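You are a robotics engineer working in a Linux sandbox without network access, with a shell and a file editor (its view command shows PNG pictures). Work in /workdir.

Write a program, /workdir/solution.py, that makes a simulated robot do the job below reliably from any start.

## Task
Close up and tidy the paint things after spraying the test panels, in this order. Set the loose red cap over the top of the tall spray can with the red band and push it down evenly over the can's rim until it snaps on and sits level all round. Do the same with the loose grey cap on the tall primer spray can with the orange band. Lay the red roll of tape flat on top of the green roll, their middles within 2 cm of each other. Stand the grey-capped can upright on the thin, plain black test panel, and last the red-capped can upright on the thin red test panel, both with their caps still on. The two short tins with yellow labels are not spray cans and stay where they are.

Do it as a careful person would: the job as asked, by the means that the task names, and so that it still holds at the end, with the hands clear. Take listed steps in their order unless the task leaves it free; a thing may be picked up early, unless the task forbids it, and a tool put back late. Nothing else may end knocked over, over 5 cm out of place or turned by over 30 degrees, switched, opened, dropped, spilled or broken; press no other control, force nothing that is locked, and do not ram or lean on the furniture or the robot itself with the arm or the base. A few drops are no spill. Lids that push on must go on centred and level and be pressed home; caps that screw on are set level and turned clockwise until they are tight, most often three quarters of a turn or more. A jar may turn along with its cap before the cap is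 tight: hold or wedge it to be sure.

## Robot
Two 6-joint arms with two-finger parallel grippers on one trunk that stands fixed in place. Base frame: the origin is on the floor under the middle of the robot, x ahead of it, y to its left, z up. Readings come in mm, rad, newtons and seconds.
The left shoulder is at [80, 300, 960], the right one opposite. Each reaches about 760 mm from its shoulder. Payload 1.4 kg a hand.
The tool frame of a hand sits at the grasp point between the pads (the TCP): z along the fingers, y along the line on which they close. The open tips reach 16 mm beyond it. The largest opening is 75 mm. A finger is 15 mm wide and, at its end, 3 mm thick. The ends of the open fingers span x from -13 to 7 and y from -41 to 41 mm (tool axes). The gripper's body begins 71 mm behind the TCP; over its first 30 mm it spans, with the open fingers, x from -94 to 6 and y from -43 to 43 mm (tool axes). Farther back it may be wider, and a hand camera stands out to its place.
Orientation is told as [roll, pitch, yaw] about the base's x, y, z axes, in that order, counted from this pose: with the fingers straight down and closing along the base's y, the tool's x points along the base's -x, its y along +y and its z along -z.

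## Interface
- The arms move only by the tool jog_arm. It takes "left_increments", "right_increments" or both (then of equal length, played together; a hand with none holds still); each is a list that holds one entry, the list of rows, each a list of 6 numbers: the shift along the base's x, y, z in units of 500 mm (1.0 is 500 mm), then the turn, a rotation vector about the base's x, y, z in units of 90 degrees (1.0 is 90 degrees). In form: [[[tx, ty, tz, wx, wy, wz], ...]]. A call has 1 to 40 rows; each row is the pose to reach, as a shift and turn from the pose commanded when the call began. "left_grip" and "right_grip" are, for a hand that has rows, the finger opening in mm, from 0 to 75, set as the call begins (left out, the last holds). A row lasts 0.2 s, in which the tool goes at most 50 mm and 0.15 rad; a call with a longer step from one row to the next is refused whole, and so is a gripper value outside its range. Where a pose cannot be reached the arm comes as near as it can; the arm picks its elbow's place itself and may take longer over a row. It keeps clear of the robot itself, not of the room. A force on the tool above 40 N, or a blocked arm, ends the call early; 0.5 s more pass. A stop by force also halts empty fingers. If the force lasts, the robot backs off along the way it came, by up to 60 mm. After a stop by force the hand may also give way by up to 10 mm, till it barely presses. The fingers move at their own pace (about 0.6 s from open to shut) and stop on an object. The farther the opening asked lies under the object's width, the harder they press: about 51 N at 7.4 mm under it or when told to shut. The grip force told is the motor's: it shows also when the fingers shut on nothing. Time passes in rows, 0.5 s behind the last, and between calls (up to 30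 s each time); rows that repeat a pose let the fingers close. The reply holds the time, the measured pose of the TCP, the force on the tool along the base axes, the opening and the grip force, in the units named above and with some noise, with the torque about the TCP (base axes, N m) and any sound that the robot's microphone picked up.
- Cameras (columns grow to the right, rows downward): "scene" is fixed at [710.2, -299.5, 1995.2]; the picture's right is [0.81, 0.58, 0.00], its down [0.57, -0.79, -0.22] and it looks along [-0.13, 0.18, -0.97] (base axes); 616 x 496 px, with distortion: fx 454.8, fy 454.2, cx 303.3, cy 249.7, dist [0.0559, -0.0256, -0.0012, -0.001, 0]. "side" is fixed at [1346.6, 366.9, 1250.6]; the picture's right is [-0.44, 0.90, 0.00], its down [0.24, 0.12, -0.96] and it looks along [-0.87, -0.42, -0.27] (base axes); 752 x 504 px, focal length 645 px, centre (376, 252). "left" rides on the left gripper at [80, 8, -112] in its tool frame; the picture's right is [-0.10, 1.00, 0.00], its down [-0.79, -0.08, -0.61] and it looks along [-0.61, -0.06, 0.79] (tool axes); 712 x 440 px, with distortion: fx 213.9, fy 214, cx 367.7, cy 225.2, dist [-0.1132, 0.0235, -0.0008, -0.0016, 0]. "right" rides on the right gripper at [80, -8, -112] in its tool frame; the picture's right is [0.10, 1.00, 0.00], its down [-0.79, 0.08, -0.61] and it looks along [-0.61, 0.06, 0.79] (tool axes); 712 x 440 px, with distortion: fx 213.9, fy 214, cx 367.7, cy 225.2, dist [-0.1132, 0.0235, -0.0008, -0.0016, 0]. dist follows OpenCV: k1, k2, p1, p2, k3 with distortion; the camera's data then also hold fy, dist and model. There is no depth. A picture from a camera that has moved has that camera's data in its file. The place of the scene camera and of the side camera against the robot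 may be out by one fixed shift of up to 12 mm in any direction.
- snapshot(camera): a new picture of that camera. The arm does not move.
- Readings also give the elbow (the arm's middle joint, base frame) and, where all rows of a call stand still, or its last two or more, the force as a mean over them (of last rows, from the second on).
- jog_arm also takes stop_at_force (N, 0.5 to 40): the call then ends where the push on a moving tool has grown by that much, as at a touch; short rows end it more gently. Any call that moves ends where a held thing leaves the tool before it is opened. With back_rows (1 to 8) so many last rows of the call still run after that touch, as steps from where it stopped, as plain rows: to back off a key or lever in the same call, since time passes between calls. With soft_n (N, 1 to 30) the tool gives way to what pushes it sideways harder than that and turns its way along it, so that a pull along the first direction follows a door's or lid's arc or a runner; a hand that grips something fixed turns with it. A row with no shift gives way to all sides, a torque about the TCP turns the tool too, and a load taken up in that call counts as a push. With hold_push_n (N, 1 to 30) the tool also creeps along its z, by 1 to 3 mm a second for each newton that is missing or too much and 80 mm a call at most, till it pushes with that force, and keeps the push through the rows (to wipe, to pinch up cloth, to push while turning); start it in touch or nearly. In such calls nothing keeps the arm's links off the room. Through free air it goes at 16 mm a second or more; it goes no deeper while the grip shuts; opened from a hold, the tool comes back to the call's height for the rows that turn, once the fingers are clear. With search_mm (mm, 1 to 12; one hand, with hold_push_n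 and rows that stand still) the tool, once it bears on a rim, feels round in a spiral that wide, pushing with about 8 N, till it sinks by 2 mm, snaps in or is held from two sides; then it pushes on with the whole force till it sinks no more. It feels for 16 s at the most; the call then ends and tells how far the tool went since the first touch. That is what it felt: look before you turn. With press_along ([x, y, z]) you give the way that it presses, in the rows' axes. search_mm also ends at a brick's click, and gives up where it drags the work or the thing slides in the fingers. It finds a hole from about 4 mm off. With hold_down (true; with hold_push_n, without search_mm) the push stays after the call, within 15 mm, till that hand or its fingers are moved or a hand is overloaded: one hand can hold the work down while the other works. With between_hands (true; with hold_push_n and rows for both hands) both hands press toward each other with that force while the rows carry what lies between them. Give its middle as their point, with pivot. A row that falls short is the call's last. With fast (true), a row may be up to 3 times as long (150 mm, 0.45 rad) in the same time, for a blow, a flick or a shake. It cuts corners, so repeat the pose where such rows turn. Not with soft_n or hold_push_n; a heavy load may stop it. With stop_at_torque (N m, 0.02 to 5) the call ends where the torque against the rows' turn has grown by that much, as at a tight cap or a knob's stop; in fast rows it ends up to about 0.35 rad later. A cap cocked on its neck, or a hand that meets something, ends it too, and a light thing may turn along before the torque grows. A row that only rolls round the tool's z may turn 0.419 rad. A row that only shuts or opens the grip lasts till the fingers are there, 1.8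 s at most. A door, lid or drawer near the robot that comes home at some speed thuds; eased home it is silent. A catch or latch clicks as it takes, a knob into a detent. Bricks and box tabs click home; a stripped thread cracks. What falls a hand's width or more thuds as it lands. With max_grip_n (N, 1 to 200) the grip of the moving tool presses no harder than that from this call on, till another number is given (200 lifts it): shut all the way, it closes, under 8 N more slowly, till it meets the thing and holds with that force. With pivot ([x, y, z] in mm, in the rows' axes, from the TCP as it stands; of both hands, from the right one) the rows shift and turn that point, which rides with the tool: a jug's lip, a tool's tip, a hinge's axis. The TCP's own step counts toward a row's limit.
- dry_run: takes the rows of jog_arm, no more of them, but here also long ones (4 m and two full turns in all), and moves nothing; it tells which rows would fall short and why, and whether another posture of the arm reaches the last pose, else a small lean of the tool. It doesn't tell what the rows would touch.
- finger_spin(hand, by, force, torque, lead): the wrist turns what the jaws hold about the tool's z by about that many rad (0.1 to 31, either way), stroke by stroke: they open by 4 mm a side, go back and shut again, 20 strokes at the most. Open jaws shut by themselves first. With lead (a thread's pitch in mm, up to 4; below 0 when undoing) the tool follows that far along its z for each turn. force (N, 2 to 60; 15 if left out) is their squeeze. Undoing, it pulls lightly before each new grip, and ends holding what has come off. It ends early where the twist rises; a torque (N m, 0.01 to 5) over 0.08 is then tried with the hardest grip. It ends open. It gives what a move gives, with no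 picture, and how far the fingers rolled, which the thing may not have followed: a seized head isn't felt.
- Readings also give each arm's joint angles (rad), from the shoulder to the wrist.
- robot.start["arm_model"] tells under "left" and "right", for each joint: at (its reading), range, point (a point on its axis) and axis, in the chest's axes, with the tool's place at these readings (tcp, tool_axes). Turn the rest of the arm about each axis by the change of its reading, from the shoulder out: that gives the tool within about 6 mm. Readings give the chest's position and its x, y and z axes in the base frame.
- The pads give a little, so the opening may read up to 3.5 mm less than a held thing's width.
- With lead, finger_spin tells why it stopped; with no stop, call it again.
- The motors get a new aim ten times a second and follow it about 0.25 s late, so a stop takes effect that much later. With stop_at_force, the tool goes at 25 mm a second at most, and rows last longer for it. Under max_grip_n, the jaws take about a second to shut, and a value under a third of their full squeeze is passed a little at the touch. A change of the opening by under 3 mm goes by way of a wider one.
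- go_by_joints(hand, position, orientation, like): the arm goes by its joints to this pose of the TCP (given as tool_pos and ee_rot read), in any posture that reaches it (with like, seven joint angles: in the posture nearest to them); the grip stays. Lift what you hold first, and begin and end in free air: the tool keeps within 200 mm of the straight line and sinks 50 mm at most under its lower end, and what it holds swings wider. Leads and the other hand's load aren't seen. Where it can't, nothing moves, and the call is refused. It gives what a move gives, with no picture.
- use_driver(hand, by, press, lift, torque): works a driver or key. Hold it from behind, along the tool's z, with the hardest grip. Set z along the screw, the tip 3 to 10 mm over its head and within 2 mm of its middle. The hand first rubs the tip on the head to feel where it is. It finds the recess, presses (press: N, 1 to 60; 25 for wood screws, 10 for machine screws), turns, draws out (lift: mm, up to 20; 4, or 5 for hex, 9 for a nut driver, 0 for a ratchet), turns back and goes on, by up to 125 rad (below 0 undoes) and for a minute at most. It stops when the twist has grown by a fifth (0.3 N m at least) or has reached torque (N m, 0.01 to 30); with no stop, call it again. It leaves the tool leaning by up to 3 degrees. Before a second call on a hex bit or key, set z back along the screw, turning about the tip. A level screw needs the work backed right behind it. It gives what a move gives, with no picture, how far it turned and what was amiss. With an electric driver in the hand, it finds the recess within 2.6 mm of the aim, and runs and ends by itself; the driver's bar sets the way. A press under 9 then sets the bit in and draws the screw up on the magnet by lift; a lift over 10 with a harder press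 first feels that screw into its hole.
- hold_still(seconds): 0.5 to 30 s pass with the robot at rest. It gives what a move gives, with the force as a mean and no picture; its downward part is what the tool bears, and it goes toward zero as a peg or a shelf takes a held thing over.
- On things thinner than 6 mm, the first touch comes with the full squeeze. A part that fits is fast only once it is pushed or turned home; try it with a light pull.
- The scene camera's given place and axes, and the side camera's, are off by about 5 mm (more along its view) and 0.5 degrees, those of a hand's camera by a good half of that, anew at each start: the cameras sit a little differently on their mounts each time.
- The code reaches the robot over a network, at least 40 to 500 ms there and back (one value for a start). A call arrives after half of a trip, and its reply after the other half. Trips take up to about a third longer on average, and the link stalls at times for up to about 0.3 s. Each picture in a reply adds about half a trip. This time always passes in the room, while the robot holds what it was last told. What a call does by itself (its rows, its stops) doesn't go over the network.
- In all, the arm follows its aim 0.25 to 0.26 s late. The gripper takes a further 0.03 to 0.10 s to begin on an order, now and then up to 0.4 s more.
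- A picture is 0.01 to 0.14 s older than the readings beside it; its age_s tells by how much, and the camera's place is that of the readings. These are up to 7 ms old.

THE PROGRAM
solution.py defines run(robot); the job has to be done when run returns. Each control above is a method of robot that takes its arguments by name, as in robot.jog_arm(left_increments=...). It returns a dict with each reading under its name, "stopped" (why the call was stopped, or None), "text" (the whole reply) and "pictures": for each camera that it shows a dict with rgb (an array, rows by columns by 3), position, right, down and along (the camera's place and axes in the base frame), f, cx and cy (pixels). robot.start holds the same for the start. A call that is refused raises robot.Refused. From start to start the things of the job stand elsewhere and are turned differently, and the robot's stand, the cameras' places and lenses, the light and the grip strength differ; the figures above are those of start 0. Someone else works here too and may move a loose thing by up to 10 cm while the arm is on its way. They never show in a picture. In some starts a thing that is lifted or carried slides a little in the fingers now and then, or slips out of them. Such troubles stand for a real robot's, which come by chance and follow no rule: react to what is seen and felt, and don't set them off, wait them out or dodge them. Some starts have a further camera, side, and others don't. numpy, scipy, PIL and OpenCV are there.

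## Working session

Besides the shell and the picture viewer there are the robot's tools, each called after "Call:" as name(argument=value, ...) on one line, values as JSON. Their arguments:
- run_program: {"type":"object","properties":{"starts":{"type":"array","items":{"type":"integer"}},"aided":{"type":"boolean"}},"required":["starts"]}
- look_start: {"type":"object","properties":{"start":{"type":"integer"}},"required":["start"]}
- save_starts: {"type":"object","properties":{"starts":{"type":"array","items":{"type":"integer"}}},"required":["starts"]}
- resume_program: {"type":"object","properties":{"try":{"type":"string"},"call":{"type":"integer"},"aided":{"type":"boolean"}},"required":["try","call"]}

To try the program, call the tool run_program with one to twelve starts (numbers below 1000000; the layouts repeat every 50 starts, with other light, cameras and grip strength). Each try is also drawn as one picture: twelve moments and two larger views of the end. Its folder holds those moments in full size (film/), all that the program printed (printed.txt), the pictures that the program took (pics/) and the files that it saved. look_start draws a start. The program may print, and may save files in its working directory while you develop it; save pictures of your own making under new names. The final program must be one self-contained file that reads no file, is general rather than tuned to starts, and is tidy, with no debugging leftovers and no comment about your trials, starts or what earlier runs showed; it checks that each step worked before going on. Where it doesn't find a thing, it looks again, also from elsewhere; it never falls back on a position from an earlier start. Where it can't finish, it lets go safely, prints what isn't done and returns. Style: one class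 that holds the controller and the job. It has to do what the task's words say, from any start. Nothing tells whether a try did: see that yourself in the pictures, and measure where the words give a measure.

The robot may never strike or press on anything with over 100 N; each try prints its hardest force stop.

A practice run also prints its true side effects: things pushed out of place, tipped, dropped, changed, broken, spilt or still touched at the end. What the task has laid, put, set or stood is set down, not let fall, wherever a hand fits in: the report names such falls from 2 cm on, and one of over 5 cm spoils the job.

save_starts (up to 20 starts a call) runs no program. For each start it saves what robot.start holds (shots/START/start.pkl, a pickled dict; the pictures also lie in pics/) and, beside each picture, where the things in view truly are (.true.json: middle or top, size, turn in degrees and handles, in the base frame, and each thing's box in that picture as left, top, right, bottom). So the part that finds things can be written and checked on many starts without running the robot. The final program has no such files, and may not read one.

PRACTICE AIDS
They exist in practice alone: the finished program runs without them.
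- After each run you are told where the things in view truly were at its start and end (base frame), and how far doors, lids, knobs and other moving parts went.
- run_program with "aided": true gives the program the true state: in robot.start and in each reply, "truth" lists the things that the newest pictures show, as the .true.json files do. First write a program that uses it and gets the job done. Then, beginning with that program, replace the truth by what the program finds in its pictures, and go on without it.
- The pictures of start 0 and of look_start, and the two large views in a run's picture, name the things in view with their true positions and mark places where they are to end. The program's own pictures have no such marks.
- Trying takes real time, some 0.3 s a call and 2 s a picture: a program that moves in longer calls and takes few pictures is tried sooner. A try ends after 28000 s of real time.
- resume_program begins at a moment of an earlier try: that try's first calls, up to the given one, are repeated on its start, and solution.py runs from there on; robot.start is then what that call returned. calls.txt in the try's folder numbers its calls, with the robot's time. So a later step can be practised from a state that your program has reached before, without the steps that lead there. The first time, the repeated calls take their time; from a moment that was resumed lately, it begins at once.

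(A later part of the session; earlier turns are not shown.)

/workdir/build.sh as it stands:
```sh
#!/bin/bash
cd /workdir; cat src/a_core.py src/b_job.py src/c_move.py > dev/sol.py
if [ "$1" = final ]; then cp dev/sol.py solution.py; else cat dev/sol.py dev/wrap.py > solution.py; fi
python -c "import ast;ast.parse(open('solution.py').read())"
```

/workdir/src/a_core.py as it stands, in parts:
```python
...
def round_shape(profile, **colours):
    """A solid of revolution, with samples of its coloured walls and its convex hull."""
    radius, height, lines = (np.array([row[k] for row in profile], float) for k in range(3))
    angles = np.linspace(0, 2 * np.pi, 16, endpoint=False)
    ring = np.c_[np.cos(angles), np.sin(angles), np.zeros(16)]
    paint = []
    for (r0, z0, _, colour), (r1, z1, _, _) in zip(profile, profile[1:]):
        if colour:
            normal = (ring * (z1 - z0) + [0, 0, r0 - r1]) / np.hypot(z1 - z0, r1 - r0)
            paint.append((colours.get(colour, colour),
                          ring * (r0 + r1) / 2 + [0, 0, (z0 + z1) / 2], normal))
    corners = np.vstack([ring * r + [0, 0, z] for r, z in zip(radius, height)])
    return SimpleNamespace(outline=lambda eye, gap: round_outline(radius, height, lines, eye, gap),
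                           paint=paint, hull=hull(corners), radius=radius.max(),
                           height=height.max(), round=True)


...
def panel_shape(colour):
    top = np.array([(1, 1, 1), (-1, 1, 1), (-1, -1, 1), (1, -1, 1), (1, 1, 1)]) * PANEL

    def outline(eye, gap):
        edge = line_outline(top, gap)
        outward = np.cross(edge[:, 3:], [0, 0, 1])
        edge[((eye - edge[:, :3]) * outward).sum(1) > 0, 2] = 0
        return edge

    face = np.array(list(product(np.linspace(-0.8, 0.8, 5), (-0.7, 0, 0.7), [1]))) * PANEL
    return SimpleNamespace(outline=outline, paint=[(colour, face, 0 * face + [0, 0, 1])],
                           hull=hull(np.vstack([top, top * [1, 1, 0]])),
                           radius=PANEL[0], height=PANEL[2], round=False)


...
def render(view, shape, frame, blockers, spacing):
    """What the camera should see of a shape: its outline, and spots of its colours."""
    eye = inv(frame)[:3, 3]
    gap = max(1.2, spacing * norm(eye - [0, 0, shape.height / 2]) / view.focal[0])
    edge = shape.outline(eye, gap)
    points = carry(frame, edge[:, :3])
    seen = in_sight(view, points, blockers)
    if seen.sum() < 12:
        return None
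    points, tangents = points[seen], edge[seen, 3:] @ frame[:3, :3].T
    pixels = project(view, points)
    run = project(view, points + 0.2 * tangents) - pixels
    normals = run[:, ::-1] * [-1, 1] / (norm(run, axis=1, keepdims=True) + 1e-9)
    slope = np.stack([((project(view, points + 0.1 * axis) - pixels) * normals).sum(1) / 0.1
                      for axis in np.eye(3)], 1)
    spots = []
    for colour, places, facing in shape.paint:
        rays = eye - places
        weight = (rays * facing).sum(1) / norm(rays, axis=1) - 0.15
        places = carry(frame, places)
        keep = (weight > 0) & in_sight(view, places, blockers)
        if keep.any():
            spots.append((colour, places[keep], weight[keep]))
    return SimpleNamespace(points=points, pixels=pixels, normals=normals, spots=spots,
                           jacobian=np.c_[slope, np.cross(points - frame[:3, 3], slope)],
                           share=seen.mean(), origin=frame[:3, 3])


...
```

```bash
cd /workdir && python - <<'EOF'
a=open('src/a_core.py').read()
a=a.replace("normal = (ring * (z1 - z0) + [0, 0, r0 - r1]) / np.hypot(z1 - z0, r1 - r0)","normal = ring * (z1 - z0) + [0, 0, r0 - r1]")
a=a.replace("0 * face + [0, 0, 1])]","0 * face + [0, 0, 30])]")
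a=a.replace('''    for colour, places, facing in shape.paint:
        rays = eye - places
        weight = (rays * facing).sum(1) / norm(rays, axis=1) - 0.15
''','''    for colour, places, normal in shape.paint:  # a normal is as long as its patch is wide
        rays = eye - places
        breadth = (rays * normal).sum(1) * view.focal[0] / (rays * rays).sum(1)
        upright = (rays * normal).sum(1) / norm(rays, axis=1) / norm(normal, axis=1)
        weight = np.minimum((breadth - 1) / 2, upright - 0.15)
''')
open('src/a_core.py','w').write(a)
EOF
./build.sh; OMP_NUM_THREADS=1 python dev/sv.py 2>/dev/null
```

```text
red cap         s e[0.76 0.79 0.85] c[0.97 0.97 0.98] | l e[0.66 0.68 0.71] c[0.96 0.97 0.97] | r e[0.62 0.66 0.7 ] c[0.96 0.96 0.96] |
red cap's tin   s e[0.6  0.63 0.69] c[0.19 0.21 0.33] | l e[0.57 0.6  0.64] c[0.63 0.79 0.83] | r e[0.46 0.51 0.56] c[0.6  0.62 0.65] |
green tape      s e[0.7  0.87 0.9 ] c[0.4  0.6  0.91] | l e[0.58 0.66 0.76] c[0.73 0.81 0.82] | r e[0.73 0.85 0.9 ] c[0.64 0.76 0.84] |
red tape        s e[0.84 0.87 0.9 ] c[0.97 0.97 0.98] | l e[0.55 0.61 0.64] c[0.86 0.89 0.91] | r e[0.72 0.79 0.83] c[0.94 0.96 0.97] |
red panel       s e[0.75 0.8  0.83] c[0.02 0.97 0.98] | l e[0.73 0.8  0.83] c[0.95 0.96 0.96] | r e[0.75 0.79 0.84] c[0.86 0.91 0.91] |
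red can         s e[0.63 0.65 0.71] c[0.5 0.5 0.5] | l e[0.51 0.57 0.62] c[0.9  0.95 0.96] | r e[0.4  0.45 0.53] c[0.91 0.92 0.94] |
grey can        s e[0.61 0.63 0.73] c[0.5 0.5 0.5] | l e[0.5  0.53 0.56] c[0.93 0.94 0.95] | r e[0.55 0.57 0.6 ] c[0.87 0.95 0.96] |
grey cap        s e[0.59 0.74 0.83] c[0.15 0.77 0.98] | l e[0.23 0.39 0.5 ] c[0.89 0.96 0.96] | r e[0.2  0.34 0.59] c[0.9  0.96 0.97] |
grey cap's tin  s e[0.4  0.53 0.72] c[0.26 0.37 0.5 ] | l e[0.52 0.57 0.63] c[0.6  0.68 0.7 ] | r e[0.59 0.64 0.69] c[0.68 0.75 0.79] |
black panel     s e[0.74 0.79 0.87] c[0.12 0.96 0.98] | l e[0.76 0.81 0.84] c[0.5  0.55 0.64] | r e[0.76 0.78 0.86] c[0.53 0.73 0.83] |
[(np.float64(0.6433620544264451), np.float64(0.5), np.float64(1.0)), (np.float64(0.5743893243116581), np.float64(0.952717273381468), np.float64(1.0)), (np.float64(0.40071043216815366), np.float64(0.9053785008756471), np.float64(1.0))]
```

```bash
cd /workdir; cat build.sh; wc -l src/*.py; cat src/a_core.py
```

```text
#!/bin/bash
cd /workdir; cat src/a_core.py src/b_job.py src/c_move.py > dev/sol.py
if [ "$1" = final ]; then cp dev/sol.py solution.py; else cat dev/sol.py dev/wrap.py > solution.py; fi
python -c "import ast;ast.parse(open('solution.py').read())"
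  480 src/a_core.py
  194 src/b_job.py
  329 src/c_move.py
 1003 total
"""Cap two spray cans, stack two rolls of tape and stand the cans on their test panels.

Things are found by fitting their outlines to the pictures. One Kalman filter holds their
places together with the errors of the arms and cameras, and every grasp and set-down is
steered by the hand's own camera. Lengths are in mm, angles in rad, poses 4 x 4 matrices.
"""
from itertools import product
from types import SimpleNamespace

import cv2
import numpy as np
from numpy.linalg import inv, norm
from scipy.spatial import ConvexHull
from scipy.spatial.transform import Rotation

DEG = np.pi / 180
TABLE = 850.0
HANDS = ("left", "right")

# Outlines of the round things from the foot up: radius, height, whether the ring there shows
# as a line, and the colour of the wall that follows ("own" is the thing's colour).
CAP = [(0, 0, 0, ""), (32.3, 0, 1, "own"), (32, 22, 0, "own"), (31.6, 47, 0, ""),
       (31, 49.7, 0, ""), (29.8, 50.8, 0, ""), (27.3, 51.2, 0, "own"), (0, 51.2, 0, "")]
TIN = [(0, 0, 0, ""), (36.9, 0.3, 0, ""), (36.9, 3, 0, ""), (35.9, 5, 0, "yellow"),
       (35.9, 31, 0, ""), (35.9, 67, 0, ""), (36.7, 68.5, 0, ""), (36.7, 71, 0, ""), (35, 72, 0, "")]
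BODY = [(0, 0, 0, ""), (32.2, 0.3, 0, ""), (32, 4.7, 1, ""), (32, 135, 0, "band"), (32, 141, 0, "band")]
DOME = [(31.2, 145.7, 1, ""), (31, 147.7, 0, ""), (27, 155, 0, ""), (22.5, 160.5, 0, ""),
        (16.3, 164.5, 0, ""), (16.3, 167, 0, ""), (7.7, 167, 0, ""), (7.7, 177.5, 0, ""),
        (0, 177.5, 0, "")]
TAPE = [(0, 0, 0, ""), (31, 0.2, 1, "own"), (31, 19.5, 0, "own"), (20.4, 19.5, 1, ""),
        (17.3, 19.5, 1, ""), (0, 19.5, 0, "")]
PANEL = (49.8, 37.3, 5.0)
TIN_TOP, SEAT = 72.0, 147.0
CAPPED = BODY + DOME[:1] + [(r, z + SEAT, 0, colour) for r, z, _, colour in CAP[1:]]
CAN_WEIGHT = 3.3

# Edge of an open finger as the hand's camera sees it, and the finger's bulk (tool frame).
FINGER_EDGE = [(-40.7, 37.5, -35), (-6.9, 37.5, 16), (6.5, 37.5, 16), (6.5, 40.5, 16),
               (8.5, 43.6, -12.5), (8, 48.3, -22.4)]
FINGER_ROOT = [(7, 59, -45), (7, 64, -68), (7, 37.5, -68), (-62, 37.5, -68), (-62, 60, -68)]
# Balls (x, y, z, radius) that fill the fingers, and the rest of the hand with its camera.
FINGER_BALLS = [(0, 36, 8, 8), (-6, 34, -14, 13), (-16, 38, -38, 22)]
BODY_BALLS = [(-20, 35, -80, 28), (-65, 35, -80, 28), (-44, 0, -125, 36), (-44, 0, -165, 40),
              (35, 0, -118, 14), (80, 6, -116, 19)]
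JOINTS = [0, 1, 3, 4, 5, 6]
STIFFNESS = np.array([80, 80, 80, 10, 10, 10]) * 1000.0  # N mm per rad
FRICTION = np.array([2.5, 8.5, 6.5, 7, 3.5, 4]) / 1000  # rad by which a joint trails its aim
PLAY = np.array([0.7, 1.0, 1.0, 4.0, 1.5, 1.5]) * DEG  # how far a joint may lie from its reading
HUES = {"red": (-2, 13), "orange": (25, 11), "yellow": (50, 14), "green": (125, 40)}


# ---------------------------------------------------------------- poses

def rotation(vector):
    return cv2.Rodrigues(np.asarray(vector, float))[0]


def pose(turn=np.eye(3), place=(0, 0, 0)):
    result = np.eye(4)
    result[:3, :3], result[:3, 3] = turn, place
    return result


def carry(frame, points):
    return np.asarray(points) @ frame[:3, :3].T + frame[:3, 3]


def shifted(frame, step):
    """The pose after a shift and a turn about its own origin, both in the outer axes."""
    return pose(rotation(step[3:]) @ frame[:3, :3], frame[:3, 3] + step[:3])


def offset(frame, origin):
    """The step that takes origin to frame."""
    turn = Rotation.from_matrix(frame[:3, :3] @ origin[:3, :3].T).as_rotvec()
    return np.r_[frame[:3, 3] - origin[:3, 3], turn]


def square(matrix):
    return Rotation.from_matrix(matrix).as_matrix()


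def spread(frame, shifts, turns, lever=(0, 0, 0)):
    """Covariance of a step, lever away from frame, from deviations along and about its axes."""
    root = np.kron(np.eye(2), frame[:3, :3]) * np.r_[shifts, np.multiply(turns, DEG)]
    root[:3] += np.cross(root[3:].T, lever).T
    return root @ root.T


def facing(heading, pitch):
    """Axes of a tool that points along heading, pitch below the level, with its jaws level."""
    return rotation([0, 0, heading]) @ rotation([0, np.pi / 2 + pitch, 0])


def grip_at(height, pitch, lead=0.0):
    """Pose in the tool's frame of an upright thing gripped at that height, lead ahead of the TCP."""
    return inv(pose(facing(0, pitch), (-lead, 0, height)))


def cap_grip(pitch):
    return grip_at(28, pitch)


def can_grip(pitch):
    return grip_at(94, pitch, 3)


def tape_grip(pitch):
    """The fingers' lowest corners meet the roll's sides, just clear of the table."""
    sin, cos = np.sin(pitch), np.cos(pitch)
    return grip_at(3 + 16 * sin + 7 * cos, pitch, 16 * cos - 7 * sin - 1)


def tool_for(grip, place, heading):
    """Pose of the tool at which a thing that sits at grip in the hand stands upright at place."""
    tool = inv(grip)
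    return pose(rotation([0, 0, heading - np.arctan2(-tool[0, 1], tool[1, 1])]), place) @ tool


def backed(tool, back, up):
    """The pose drawn back along its heading, and raised."""
    ahead = np.cross(tool[:3, 1], [0, 0, 1])
    return pose(tool[:3, :3], tool[:3, 3] - back * ahead / norm(ahead) + [0, 0, up])


def in_steps(stations, stride):
    """Poses along straight lines through the stations, easing in and out of each line."""
    poses = []
    for start, end in zip(stations, stations[1:]):
        step = offset(end, start)
        count = int(np.ceil(1.3 * max(norm(step[:3]), 300 * norm(step[3:]), 0.01) / stride))
        share = np.arange(1, count + 1) / count
        poses += [shifted(start, step * s) for s in share - 0.05 * np.sin(2 * np.pi * share)]
    return poses


# ---------------------------------------------------------------- arms

def make_arm(model, chest):
    points = carry(chest, model["point"])[JOINTS]
    axes = np.array(model["axis"])[JOINTS] @ chest[:3, :3].T
    limits, zero = np.array(model["range"], float)[JOINTS], np.array(model["at"])[JOINTS]
    upper, lower = (link / norm(link) for link in np.diff(points[1:4], axis=0))
    limits[2, 0] = max(limits[2, 0], zero[2] - np.arccos(upper @ lower) + 0.1)
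    return SimpleNamespace(points=points, axes=axes / norm(axes, axis=1, keepdims=True),
                           limits=limits, zero=zero,
                           tool=chest @ pose(square(np.array(model["tool_axes"]).T), model["tcp"]))


def chain(arm, joints):
    """Pose of the tool, and the points and directions of the joints' axes."""
    turn, shift, points, axes = np.eye(3), np.zeros(3), [], []
    for point, axis, angle in zip(arm.points, arm.axes, joints - arm.zero):
        points.append(turn @ point + shift)
        axes.append(turn @ axis)
        turn = turn @ rotation(axis * angle)
        shift = points[-1] - turn @ point
    return pose(turn, shift) @ arm.tool, np.array(points), np.array(axes)


def forward(arm, joints):
    return chain(arm, joints)[0]


def solve(arm, goal, joints, margin=0.0):
    """Joint angles for a pose of the tool, and by how many mm they miss it."""
    for _ in range(25):
        tool, points, axes = chain(arm, joints)
        miss = offset(goal, tool) * [1, 1, 1, 200, 200, 200]
        if norm(miss) < 0.03:
            break
        slope = np.c_[np.cross(axes, tool[:3, 3] - points), 200 * axes]
        step = slope @ np.linalg.solve(slope.T @ slope + 20 * np.eye(6), miss)
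        joints = (joints + step * min(1, 0.4 / abs(step).max())).clip(
            arm.limits[:, 0] + margin, arm.limits[:, 1] - margin)
    return joints, norm(miss)


def lean(arm, joints, lift):
    """How far the soft joints must be aimed beyond their angles to lift with that force."""
    tool, points, axes = chain(arm, joints)
    return lift * np.cross(axes, tool[:3, 3] - points)[:, 2] / STIFFNESS


# ---------------------------------------------------------------- shapes

def round_shape(profile, **colours):
    """A solid of revolution, with samples of its coloured walls and its convex hull."""
    radius, height, lines = (np.array([row[k] for row in profile], float) for k in range(3))
    angles = np.linspace(0, 2 * np.pi, 16, endpoint=False)
    ring = np.c_[np.cos(angles), np.sin(angles), np.zeros(16)]
    paint = []
    for (r0, z0, _, colour), (r1, z1, _, _) in zip(profile, profile[1:]):
        if colour:
            normal = ring * (z1 - z0) + [0, 0, r0 - r1]
            paint.append((colours.get(colour, colour),
                          ring * (r0 + r1) / 2 + [0, 0, (z0 + z1) / 2], normal))
    corners = np.vstack([ring * r + [0, 0, z] for r, z in zip(radius, height)])
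    return SimpleNamespace(outline=lambda eye, gap: round_outline(radius, height, lines, eye, gap),
                           paint=paint, hull=hull(corners), radius=radius.max(),
                           height=height.max(), round=True)


def round_outline(radius, height, lines, eye, gap):
    """Points and tangents of the silhouette and the marked rings, as seen from eye."""
    far, bearing = np.hypot(eye[0], eye[1]), np.arctan2(eye[1], eye[0])
    dr, dz = np.diff(radius), np.diff(height)
    length = np.hypot(dr, dz)
    reach, limit = dz * far, dz * radius[:-1] + dr * (eye[2] - height[:-1])
    parts = []
    for k in np.flatnonzero(abs(reach) > abs(limit)):
        count = int(length[k] / gap + 0.6)
        along = (np.arange(count) + 0.5) / max(count, 1)
        for side in (1, -1):
            angle = bearing + side * np.arccos(limit[k] / reach[k])
            out = np.array([np.cos(angle), np.sin(angle), 0])
            run = out * dr[k] + [0, 0, dz[k]]
            points = out * radius[k] + [0, 0, height[k]] + along[:, None] * run
            parts.append(np.c_[points, np.tile(run / length[k], (count, 1))])
    for k in range(1, len(length)):
        angle = np.linspace(0, 2 * np.pi, int(2 * np.pi * radius[k] / gap), endpoint=False)
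        below, above = (reach[j] * np.cos(angle) > limit[j] for j in (k - 1, k))
        angle = bearing + angle[below | above if lines[k] else below ^ above]
        cos, sin = np.cos(angle), np.sin(angle)
        parts.append(np.c_[radius[k] * cos, radius[k] * sin, height[k] + 0 * cos, -sin, cos, 0 * cos])
    edge = np.vstack(parts)
    rays = eye - edge[:, :3]
    rays /= norm(rays, axis=1, keepdims=True)
    probes = edge[:, None, :3] + rays[:, None] * np.geomspace(1.5, 55, 10)[:, None]
    order = np.argsort(height, kind="stable")
    wall = np.interp(probes[..., 2], height[order], radius[order], left=0, right=0)
    return edge[~(norm(probes[..., :2], axis=2) < wall - 0.4).any(1)]


def line_outline(corners, gap):
    parts = []
    for start, end in zip(corners, corners[1:]):
        run = np.subtract(end, start)
        count = max(1, int(norm(run) / gap))
        along = (np.arange(count)[:, None] + 0.5) / count
        parts.append(np.c_[start + along * run, np.tile(run / norm(run), (count, 1))])
    return np.vstack(parts)


def panel_shape(colour):
    top = np.array([(1, 1, 1), (-1, 1, 1), (-1, -1, 1), (1, -1, 1), (1, 1, 1)]) * PANEL

    def outline(eye, gap):
        edge = line_outline(top, gap)
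        outward = np.cross(edge[:, 3:], [0, 0, 1])
        edge[((eye - edge[:, :3]) * outward).sum(1) > 0, 2] = 0
        return edge

    face = np.array(list(product(np.linspace(-0.8, 0.8, 5), (-0.7, 0, 0.7), [1]))) * PANEL
    return SimpleNamespace(outline=outline, paint=[(colour, face, 0 * face + [0, 0, 30])],
                           hull=hull(np.vstack([top, top * [1, 1, 0]])),
                           radius=PANEL[0], height=PANEL[2], round=False)


def finger_shape():
    def outline(_, gap):
        return np.vstack([line_outline(np.array(FINGER_EDGE) * [1, side, 1], gap)
                          for side in (1, -1)])

    return SimpleNamespace(outline=outline, paint=[], height=0.0)


def hull(points):
    """Planes of the convex hull; a point lies inside where all give it a negative value."""
    return np.unique(ConvexHull(points).equations.round(4), axis=0)


def behind(points, eye, planes):
    """Which of the points the convex solid, with a thin margin, hides from eye."""
    outside = points @ planes[:, :3].T + planes[:, 3] - 1.5
    slope = (points - eye) @ planes[:, :3].T + 1e-9
    cross = outside / slope
    enter = np.where(slope > 0, cross, 0).max(1).clip(0)
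    return enter < np.where(slope < 0, cross, 1).min(1).clip(None, 1)


# ---------------------------------------------------------------- pictures

def project(view, points):
    """Pixels of points that are given in the camera's frame."""
    depth = np.maximum(points[..., 2], 1.0)
    x, y = ((points[..., k] / depth).clip(-3, 3) for k in (0, 1))
    k1, k2, p1, p2, k3 = view.lens
    r2 = x * x + y * y
    gain = 1 + r2 * (k1 + r2 * (k2 + r2 * k3))
    u = x * gain + 2 * p1 * x * y + p2 * (r2 + 2 * x * x)
    v = y * gain + 2 * p2 * x * y + p1 * (r2 + 2 * y * y)
    return np.stack([u, v], -1) * view.focal + view.centre


def sample(image, pixels):
    grid = pixels.reshape(len(pixels), -1, 2).astype(np.float32)
    values = cv2.remap(image, grid, None, cv2.INTER_LINEAR)
    return values.reshape(pixels.shape[:-1] + image.shape[2:])


def make_view(picture):
    axes = square(np.array([picture[key] for key in ("right", "down", "along")]).T)
    return SimpleNamespace(
        image=cv2.GaussianBlur(np.asarray(picture["rgb"], np.float32) / 255, (0, 0), 0.6),
        given=pose(axes, picture["position"]), lens=np.float32(picture.get("dist", [0] * 5)),
        focal=np.float32([picture["f"], picture.get("fy", picture["f"])]),
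        centre=np.float32([picture["cx"], picture["cy"]]), fields={})


def table_white(view):
    """Colour of the bare table, which most of the work area shows."""
    spots = np.array(list(product(np.arange(460, 700, 10), np.arange(-500, 500, 10), [TABLE])))
    values = sample(view.image, project(view, carry(inv(view.given), spots))[:, None])[:, 0]
    values = values[values.min(1) > 0]
    return np.median(values[values.sum(1) >= np.median(values.sum(1))], axis=0)


def develop(view, white):
    """Add the colour maps and the thinned, oriented edges to a view."""
    view.image = image = (view.image / white).astype(np.float32)
    hue, saturation, value = cv2.split(cv2.cvtColor(image, cv2.COLOR_RGB2HSV))
    vivid = ((saturation - 0.2) / 0.2).clip(0, 1) * (value / 0.1 - 0.5).clip(0, 1)
    view.colours = {name: vivid * ((width - abs((hue - middle + 180) % 360 - 180)) / 5 + 0.5).clip(0, 1)
                    for name, (middle, width) in HUES.items()}
    view.colours["grey"] = (1 - vivid) * (np.minimum(value - 0.2, 0.95 - value) / 0.1).clip(0, 1)
    view.colours["black"] = (1 - vivid) * ((0.6 - value) / 0.25).clip(0, 1)
    dx, dy = (cv2.Sobel(image, cv2.CV_32F, *order) / 8 for order in ((1, 0), (0, 1)))
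    double = np.dstack([(dx * dx - dy * dy).sum(2), (2 * dx * dy).sum(2)])
    power = norm(double, axis=2, keepdims=True)
    ridge = cv2.Canny((dx * 4000).astype(np.int16), (dy * 4000).astype(np.int16), 25, 25,
                      L2gradient=True)
    view.edges = double / (power + 0.02 ** 2) * (ridge[..., None] > 0)


def edge_field(view, blur):
    if blur not in view.fields:
        view.fields[blur] = cv2.GaussianBlur(view.edges, (0, 0), blur) * np.float32(2.5 * blur)
    return view.fields[blur]


def in_sight(view, points, blockers):
    pixels = project(view, points)
    size = np.array(view.image.shape[1::-1])
    seen = ((pixels > 3) & (pixels < size - 4)).all(1)
    seen &= norm(points[:, :2], axis=1) < 1.9 * points[:, 2]
    for frame, planes in blockers:
        back = inv(frame)
        seen &= ~behind(carry(back, points), back[:3, 3], planes)
    return seen


def render(view, shape, frame, blockers, spacing):
    """What the camera should see of a shape: its outline, and spots of its colours."""
    eye = inv(frame)[:3, 3]
    gap = max(1.2, spacing * norm(eye - [0, 0, shape.height / 2]) / view.focal[0])
    edge = shape.outline(eye, gap)
    points = carry(frame, edge[:, :3])
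    seen = in_sight(view, points, blockers)
    if seen.sum() < 12:
        return None
    points, tangents = points[seen], edge[seen, 3:] @ frame[:3, :3].T
    pixels = project(view, points)
    run = project(view, points + 0.2 * tangents) - pixels
    normals = run[:, ::-1] * [-1, 1] / (norm(run, axis=1, keepdims=True) + 1e-9)
    slope = np.stack([((project(view, points + 0.1 * axis) - pixels) * normals).sum(1) / 0.1
                      for axis in np.eye(3)], 1)
    spots = []
    for colour, places, normal in shape.paint:  # a normal is as long as its patch is wide
        rays = eye - places
        breadth = (rays * normal).sum(1) * view.focal[0] / (rays * rays).sum(1)
        upright = (rays * normal).sum(1) / norm(rays, axis=1) / norm(normal, axis=1)
        weight = np.minimum((breadth - 1) / 2, upright - 0.15)
        places = carry(frame, places)
        keep = (weight > 0) & in_sight(view, places, blockers)
        if keep.any():
            spots.append((colour, places[keep], weight[keep]))
    return SimpleNamespace(points=points, pixels=pixels, normals=normals, spots=spots,
                           jacobian=np.c_[slope, np.cross(points - frame[:3, 3], slope)],
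                           share=seen.mean(), origin=frame[:3, 3])


def rate(view, model, steps, blur):
    """Agreement of edges and of colours with the model, for each small step of its pose."""
    turns = Rotation.from_rotvec(steps[:, 3:]).as_matrix().transpose(0, 2, 1).astype(np.float32)
    places = (steps[:, None, :3] + model.origin).astype(np.float32)

    def pixels(points):
        return project(view, (points - model.origin).astype(np.float32) @ turns + places)

    nx, ny = model.normals.T
    field = sample(edge_field(view, blur), pixels(model.points))
    edges = (field[..., 0] * (nx * nx - ny * ny) + field[..., 1] * 2 * nx * ny).clip(-0.5, 1)
    colour, total = np.zeros(len(steps)), 0.0
    for name, points, weight in model.spots:
        colour += sample(view.colours[name], pixels(points)) @ weight
        total += weight.sum()
    return edges.mean(1), (colour + 0.25) / (total + 0.5)


def scan(view, model, covariance, pitch, extent=3.0, budget=4000):
    """Best step on a grid that covers the covariance; gives the grid cell's covariance too."""
    root = np.linalg.cholesky(covariance)
    motion = model.jacobian @ root
    sizes, axes = np.linalg.eigh(motion.T @ motion / len(motion))
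    sizes = np.sqrt(sizes.clip(1e-9))
    while np.prod(2 * np.round(extent * sizes / pitch) + 1) > 2 * budget:
        pitch *= 1.1
    ticks = [np.arange(-n, n + 1) * pitch / size
             for size, n in zip(sizes, np.round(extent * sizes / pitch))]
    grid = np.stack(np.meshgrid(*ticks), -1).reshape(-1, 6)
    grid = grid[norm(grid, axis=1) <= 1.25 * extent]
    steps = grid @ (root @ axes).T
    edges, colour = rate(view, model, steps, max(1.0, round(1.4 * pitch) / 2))
    scores = edges + 0.6 * colour - 0.01 * (grid * grid).sum(1) * (extent > 2)
    cell = root @ axes * np.minimum(1, 0.5 * pitch / sizes)
    return scores.max(), steps[scores.argmax()], cell @ cell.T


def edge_gaps(view, model, reach):
    """Distance along each outline normal to the likeliest edge, and how much that edge counts."""
    ticks = np.arange(-reach - 1.5, reach + 1.6, 0.5)
    across = model.normals[:, None, None] * ticks[:, None, None]
    along = (model.normals[:, ::-1] * [1, -1])[:, None, None] * np.array([[-1.0], [0], [1]])
    strips = (sample(view.image, model.pixels[:, None, None] + across + along) ** 2.2).mean(2)
    slope, ticks = norm(strips[:, 2:] - strips[:, :-2], axis=2), ticks[2:-2]
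    before, here, after = slope[:, :-2], slope[:, 1:-1], slope[:, 2:]
    light = strips[:, 2:-2].mean(2) + 0.003
    peaks = here * (here >= before) * (here > after) / (2.2 * light ** 0.55)
    best = np.arange(len(peaks)), (np.sqrt(peaks) * np.exp(-(ticks / reach) ** 2)).argmax(1)
    fine = (before - after)[best] / ((before - 2 * here + after)[best] - 1e-9) / 4
    return ticks[best[1]] + fine.clip(-0.5, 0.5), (peaks[best] / 0.05).clip(0, 1)


def locate(view, shape, guess, covariance, blockers=()):
    """Fit a shape near its guessed pose in the camera's frame; None if it is out of sight."""
    frame, cell = guess, covariance
    for spacing, pitch in ((5, 2.0), (4, 1.0), (4, 0.7)):
        model = render(view, shape, frame, blockers, spacing)
        if model is None:
            return None
        _, step, cell = scan(view, model, cell, pitch, budget=2500)
        frame = shifted(frame, step)
    prior = np.diag([0, 0, 0, 0, 0, 0, 0.3 ** -2])  # the last unknown is a swell of the outline
    prior[:6, :6] = inv(covariance)
    for reach in (3, 2.5, 2, 2):
        model = render(view, shape, frame, blockers, 2.5)
        if model is None:
            return None
        gaps, trust = edge_gaps(view, model, reach)
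        middle = project(view, carry(frame, [0, 0, shape.height / 2]))
        slope = np.c_[model.jacobian, np.sign(((model.pixels - middle) * model.normals).sum(1))]
        step, drift = np.zeros(7), np.r_[offset(frame, guess), 0]
        for _ in range(4):
            weight = trust / (1 + ((gaps - slope @ step) / (0.45 * reach)) ** 2) ** 2
            weighted = slope.T * weight * min(2.0, 80 / len(gaps))
            step = np.linalg.solve(weighted @ slope + prior, weighted @ gaps - prior @ drift)
        frame = shifted(frame, step[:6])
    edges, colour = rate(view, model, step[None, :6], 1.0)
    prior, posterior = prior[:6, :6], inv(weighted @ slope + prior)[:6, :6]
    drift = offset(frame, guess)
    return SimpleNamespace(frame=frame, information=inv(posterior) - prior, pull=prior @ drift,
                           surprise=np.sqrt(drift @ prior @ drift), edges=edges[0],
                           colour=colour[0], share=model.share, count=len(gaps),
                           score=edges[0] + 0.6 * colour[0])


def sweep(view, shape, camera, height, places, size, blockers):
    """Search square patches of the table for an upright shape; best (score, x, y, yaw) first."""
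    back, found = inv(camera), []
    yaws = [0.0] if shape.round else np.arange(0, 180, 30) * DEG
    for place, yaw in product(places, yaws):
        frame = back @ pose(rotation([0, 0, yaw]), [*place, height])
        model = render(view, shape, frame, blockers, 4)
        if model is not None and model.share > 0.4:
            patch = spread(back, (size / 3, size / 3, 0.01), (0.01, 0.01, 0.01 if shape.round else 10))
            score, step, _ = scan(view, model, patch, 1.5, extent=1.7, budget=1500)
            frame = camera @ shifted(frame, step)
            found.append((score, frame[0, 3], frame[1, 3], np.arctan2(frame[1, 0], frame[0, 0])))
    return sorted(found, reverse=True)
```

```bash
cd /workdir; cat src/b_job.py
```

```text
# ---------------------------------------------------------------- the job

class Setback(Exception):
    """A step cannot go on as planned."""


class PaintJob:
    """The controller of both arms, the map of the table, and the job's steps."""

    def __init__(self, robot):
        self.robot, self.readings = robot, dict(robot.start)
        self.things, self.whites = {}, {}
        self.slots = {"left": np.arange(9), "right": np.arange(9, 18), "scene": np.arange(18, 24)}
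        for name, shape, level in (
                ("red cap", round_shape(CAP, own="red"), TIN_TOP),
                ("red cap's tin", round_shape(TIN), 0),
                ("green tape", round_shape(TAPE, own="green"), 0),
                ("red tape", round_shape(TAPE, own="red"), 0),
                ("red panel", panel_shape("red"), 0),
                ("red can", round_shape(BODY + DOME, band="red"), 0),
                ("grey can", round_shape(BODY + DOME, band="orange"), 0),
                ("grey cap", round_shape(CAP, own="grey"), TIN_TOP),
                ("grey cap's tin", round_shape(TIN), 0),
                ("black panel", panel_shape("black"), 0)):
            self.things[name] = SimpleNamespace(
                name=name, shape=shape, level=level, known=False, grip=None,
                slots=np.arange(3) + 24 + 3 * len(self.things))
        self.state = np.zeros(24 + 3 * len(self.things))
        self.covariance = np.diag(np.r_[np.tile(np.r_[PLAY, 2, 2, 3], 2), 9, 9, 10, [0.6 * DEG] * 3,
                                        np.ones(3 * len(self.things))] ** 2)
        chest = pose(square(np.array(self.readings["chest axes"]).T), self.readings["chest position"])
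        self.arms = {hand: make_arm(robot.start["arm_model"][hand], chest) for hand in HANDS}
        for hand, arm in self.arms.items():
            arm.name, arm.held, arm.mount, arm.load = hand, None, None, 0.0
            self.read_joints(arm)
            arm.aim, arm.looked = arm.joints, None
            arm.drift = np.zeros(6)

    # ------------------------------------------------------------ the map

    def tool(self, arm, joints=None, state=None):
        """Where the tool truly is at these readings of the joints."""
        error = (self.state if state is None else state)[self.slots[arm.name]]
        joints = arm.joints if joints is None else joints
        return pose(place=error[6:]) @ forward(arm, joints + error[:6])

    def joints_for(self, arm, goal, seed, margin=0.0):
        error = self.state[self.slots[arm.name]]
        joints, miss = solve(arm, pose(place=-error[6:]) @ goal, seed + error[:6], margin)
        return joints - error[:6], miss

    def eye(self, view, state=None):
        state = self.state if state is None else state
        if view.arm is None:
            return shifted(view.given, state[view.slots])
        return self.tool(view.arm, view.joints, state) @ view.arm.mount

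    def stand(self, thing, state=None):
        x, y, yaw = (self.state if state is None else state)[thing.slots]
        return pose(rotation([0, 0, yaw]), (x, y, TABLE + thing.level))

    def place(self, thing, up=0.0):
        return self.stand(thing)[:3, 3] + [0, 0, up]

    def standing(self, *but):
        return [thing for thing in self.things.values()
                if thing.known and thing.grip is None and all(thing is not other for other in but)]

    def put_on_map(self, thing, place, doubt, yaw=0.0):
        slots = thing.slots
        self.state[slots] = [place[0], place[1], yaw]
        self.covariance[slots, :] = self.covariance[:, slots] = 0
        self.covariance[slots, slots] = np.square([doubt, doubt, 1e-3 if thing.shape.round else 0.1])
        thing.known = True

    def loosen(self, slots, doubt):
        self.covariance[slots, slots] += np.square(doubt)

    def expect(self, view, thing):
        """The thing's pose in the camera's frame, how that hangs on the state, and its doubt."""
        def relative(state):
            return inv(self.eye(view, state)) @ self.stand(thing, state)

        frame, slope = relative(self.state), np.zeros((6, len(self.state)))
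        for slot in (*view.slots, *thing.slots):
            nudge = 1e-3 * (np.arange(len(self.state)) == slot)
            slope[:, slot] = offset(relative(self.state + nudge), frame) / 1e-3
        return frame, slope, slope @ self.covariance @ slope.T + spread(frame, [0.4] * 3, [0.2] * 3)

    def fuse(self, view, thing, fit):
        """Iterated Kalman update with the fit of one thing."""
        before = self.state
        for _ in range(2):
            frame, slope, doubt = self.expect(view, thing)
            gain = self.covariance @ slope.T @ inv(np.eye(6) + fit.information @ doubt)
            news = offset(fit.frame, frame) + slope @ (self.state - before)
            self.state = before + gain @ (fit.information @ news + fit.pull)
        after = self.covariance - gain @ fit.information @ slope @ self.covariance
        self.covariance = (after + after.T) / 2

    # ------------------------------------------------------------ seeing

    def picture(self, camera):
        view = make_view(self.robot.snapshot(camera=camera)["pictures"][camera])
        if camera not in self.whites:
            self.whites[camera] = table_white(view)
        develop(view, self.whites[camera])
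        view.slots, view.arm, view.hand = self.slots[camera], self.arms.get(camera), []
        if view.arm:
            self.attach(view, view.arm)
        return view

    def attach(self, view, arm):
        """Tie a hand camera's view to its arm's posture, its fingers and what they hold."""
        if arm.mount is None:
            arm.told = inv(view.given) @ forward(arm, arm.joints)
            fingers = locate(view, finger_shape(), arm.told, spread(arm.told, [3] * 3, [0.05] * 3))
            arm.mount = inv(fingers.frame if fingers and fingers.edges > 0.5 else arm.told)
        view.joints = arm.joints = solve(arm, view.given @ arm.told, arm.joints)[0]
        if arm.looked is not None:
            moved = abs(arm.joints - arm.looked)
            self.loosen(view.slots[:6], PLAY * 0.3 * np.minimum(1, 0.15 + moved + moved.max()))
        arm.looked = arm.joints
        finger = np.array(FINGER_EDGE + FINGER_ROOT) + [1, self.width(arm) / 2 - 37.5, 1]
        body = list(product((-94, 7), (-64, 64), (-58, -190)))
        view.hand = [(inv(arm.mount), hull(part)) for part in (finger, finger * [1, -1, 1], body)]

    def blockers(self, view, *but):
        back = inv(self.eye(view))
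        solids = [(back @ self.stand(thing), thing.shape.hull) for thing in self.standing(*but)
                  if thing.shape.round]
        if view.arm and view.arm.held:
            solids.append((inv(view.arm.mount) @ view.arm.held.grip, view.arm.held.shape.hull))
        return solids + view.hand

    def track(self, view, thing):
        """Fit a thing where the map has it, and take a good fit into the map."""
        frame, _, doubt = self.expect(view, thing)
        fit = locate(view, thing.shape, frame, doubt, self.blockers(view, thing))
        if fit:
            fit.good = fit.edges > 0.4 and fit.score > 0.8 and fit.surprise < 4.5
            if fit.good:
                self.fuse(view, thing, fit)
        return fit

    def search(self, thing, views, around=None, under=None):
        """Find a thing anywhere in reach, or around a place, by the evidence of all the views."""
        if around is None:
            patches = [patch for patch in product(range(380, 800, 100), range(-600, 601, 100))
                       if np.hypot(patch[0] - 60, abs(patch[1]) - 300) < 800]
        else:
            patches = [around[:2] + step for step in product((-100, -50, 0, 50, 100), repeat=2)]
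        parts = [thing] if under is None else [thing, under]
        taken = [(self.place(other)[:2], 55) for other in self.standing(*parts)
                 if other.shape.round == thing.shape.round
                 and other.level + other.shape.height > parts[-1].level + 3
                 and thing.level + thing.shape.height > other.level + 3]
        start, known = (self.state, self.covariance), [part.known for part in parts]
        most, best = 0.15, start
        for view in views:
            found = sweep(view, thing.shape, self.eye(view, start[0]), TABLE + thing.level, patches,
                          100 if around is None else 50, self.blockers(view, *parts))
            limit = len(taken) + 4
            for _, x, y, yaw in found:
                if len(taken) == limit or any(norm(spot - [x, y]) < gap for spot, gap in taken):
                    continue
                taken.append((np.array([x, y]), 25))
                self.state, self.covariance, evidence = start[0].copy(), start[1].copy(), 0
                for part in parts:
                    self.put_on_map(part, (x, y), 12 if part is thing else 4, yaw)
                    for one in sorted(views, key=lambda one: one is not view):
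                        fit = self.track(one, part)
                        evidence += fit.share * (fit.score - 0.85 if fit.good else -0.15) if fit else 0
                    x, y, _ = self.place(part)
                if evidence > most:
                    most, best = evidence, (self.state, self.covariance)
            self.state, self.covariance = start
            if most > 0.25 * len(views):
                break
        self.state, self.covariance = best
        for part, was_known in zip(parts, known):
            part.known = was_known or best is not start
        self.most = most
        return best is not start

    def width(self, arm):
        return self.readings[arm.name + "_gripper_width"]

    def read_joints(self, arm):
        turn = Rotation.from_euler("xyz", self.readings[arm.name + "_ee_rot"]).as_matrix()
        told = pose(turn @ facing(0, np.pi / 2), self.readings[arm.name + "_tool_pos"])
        arm.joints = solve(arm, told, np.array(self.readings[arm.name + "_joint angles"])[JOINTS])[0]
```

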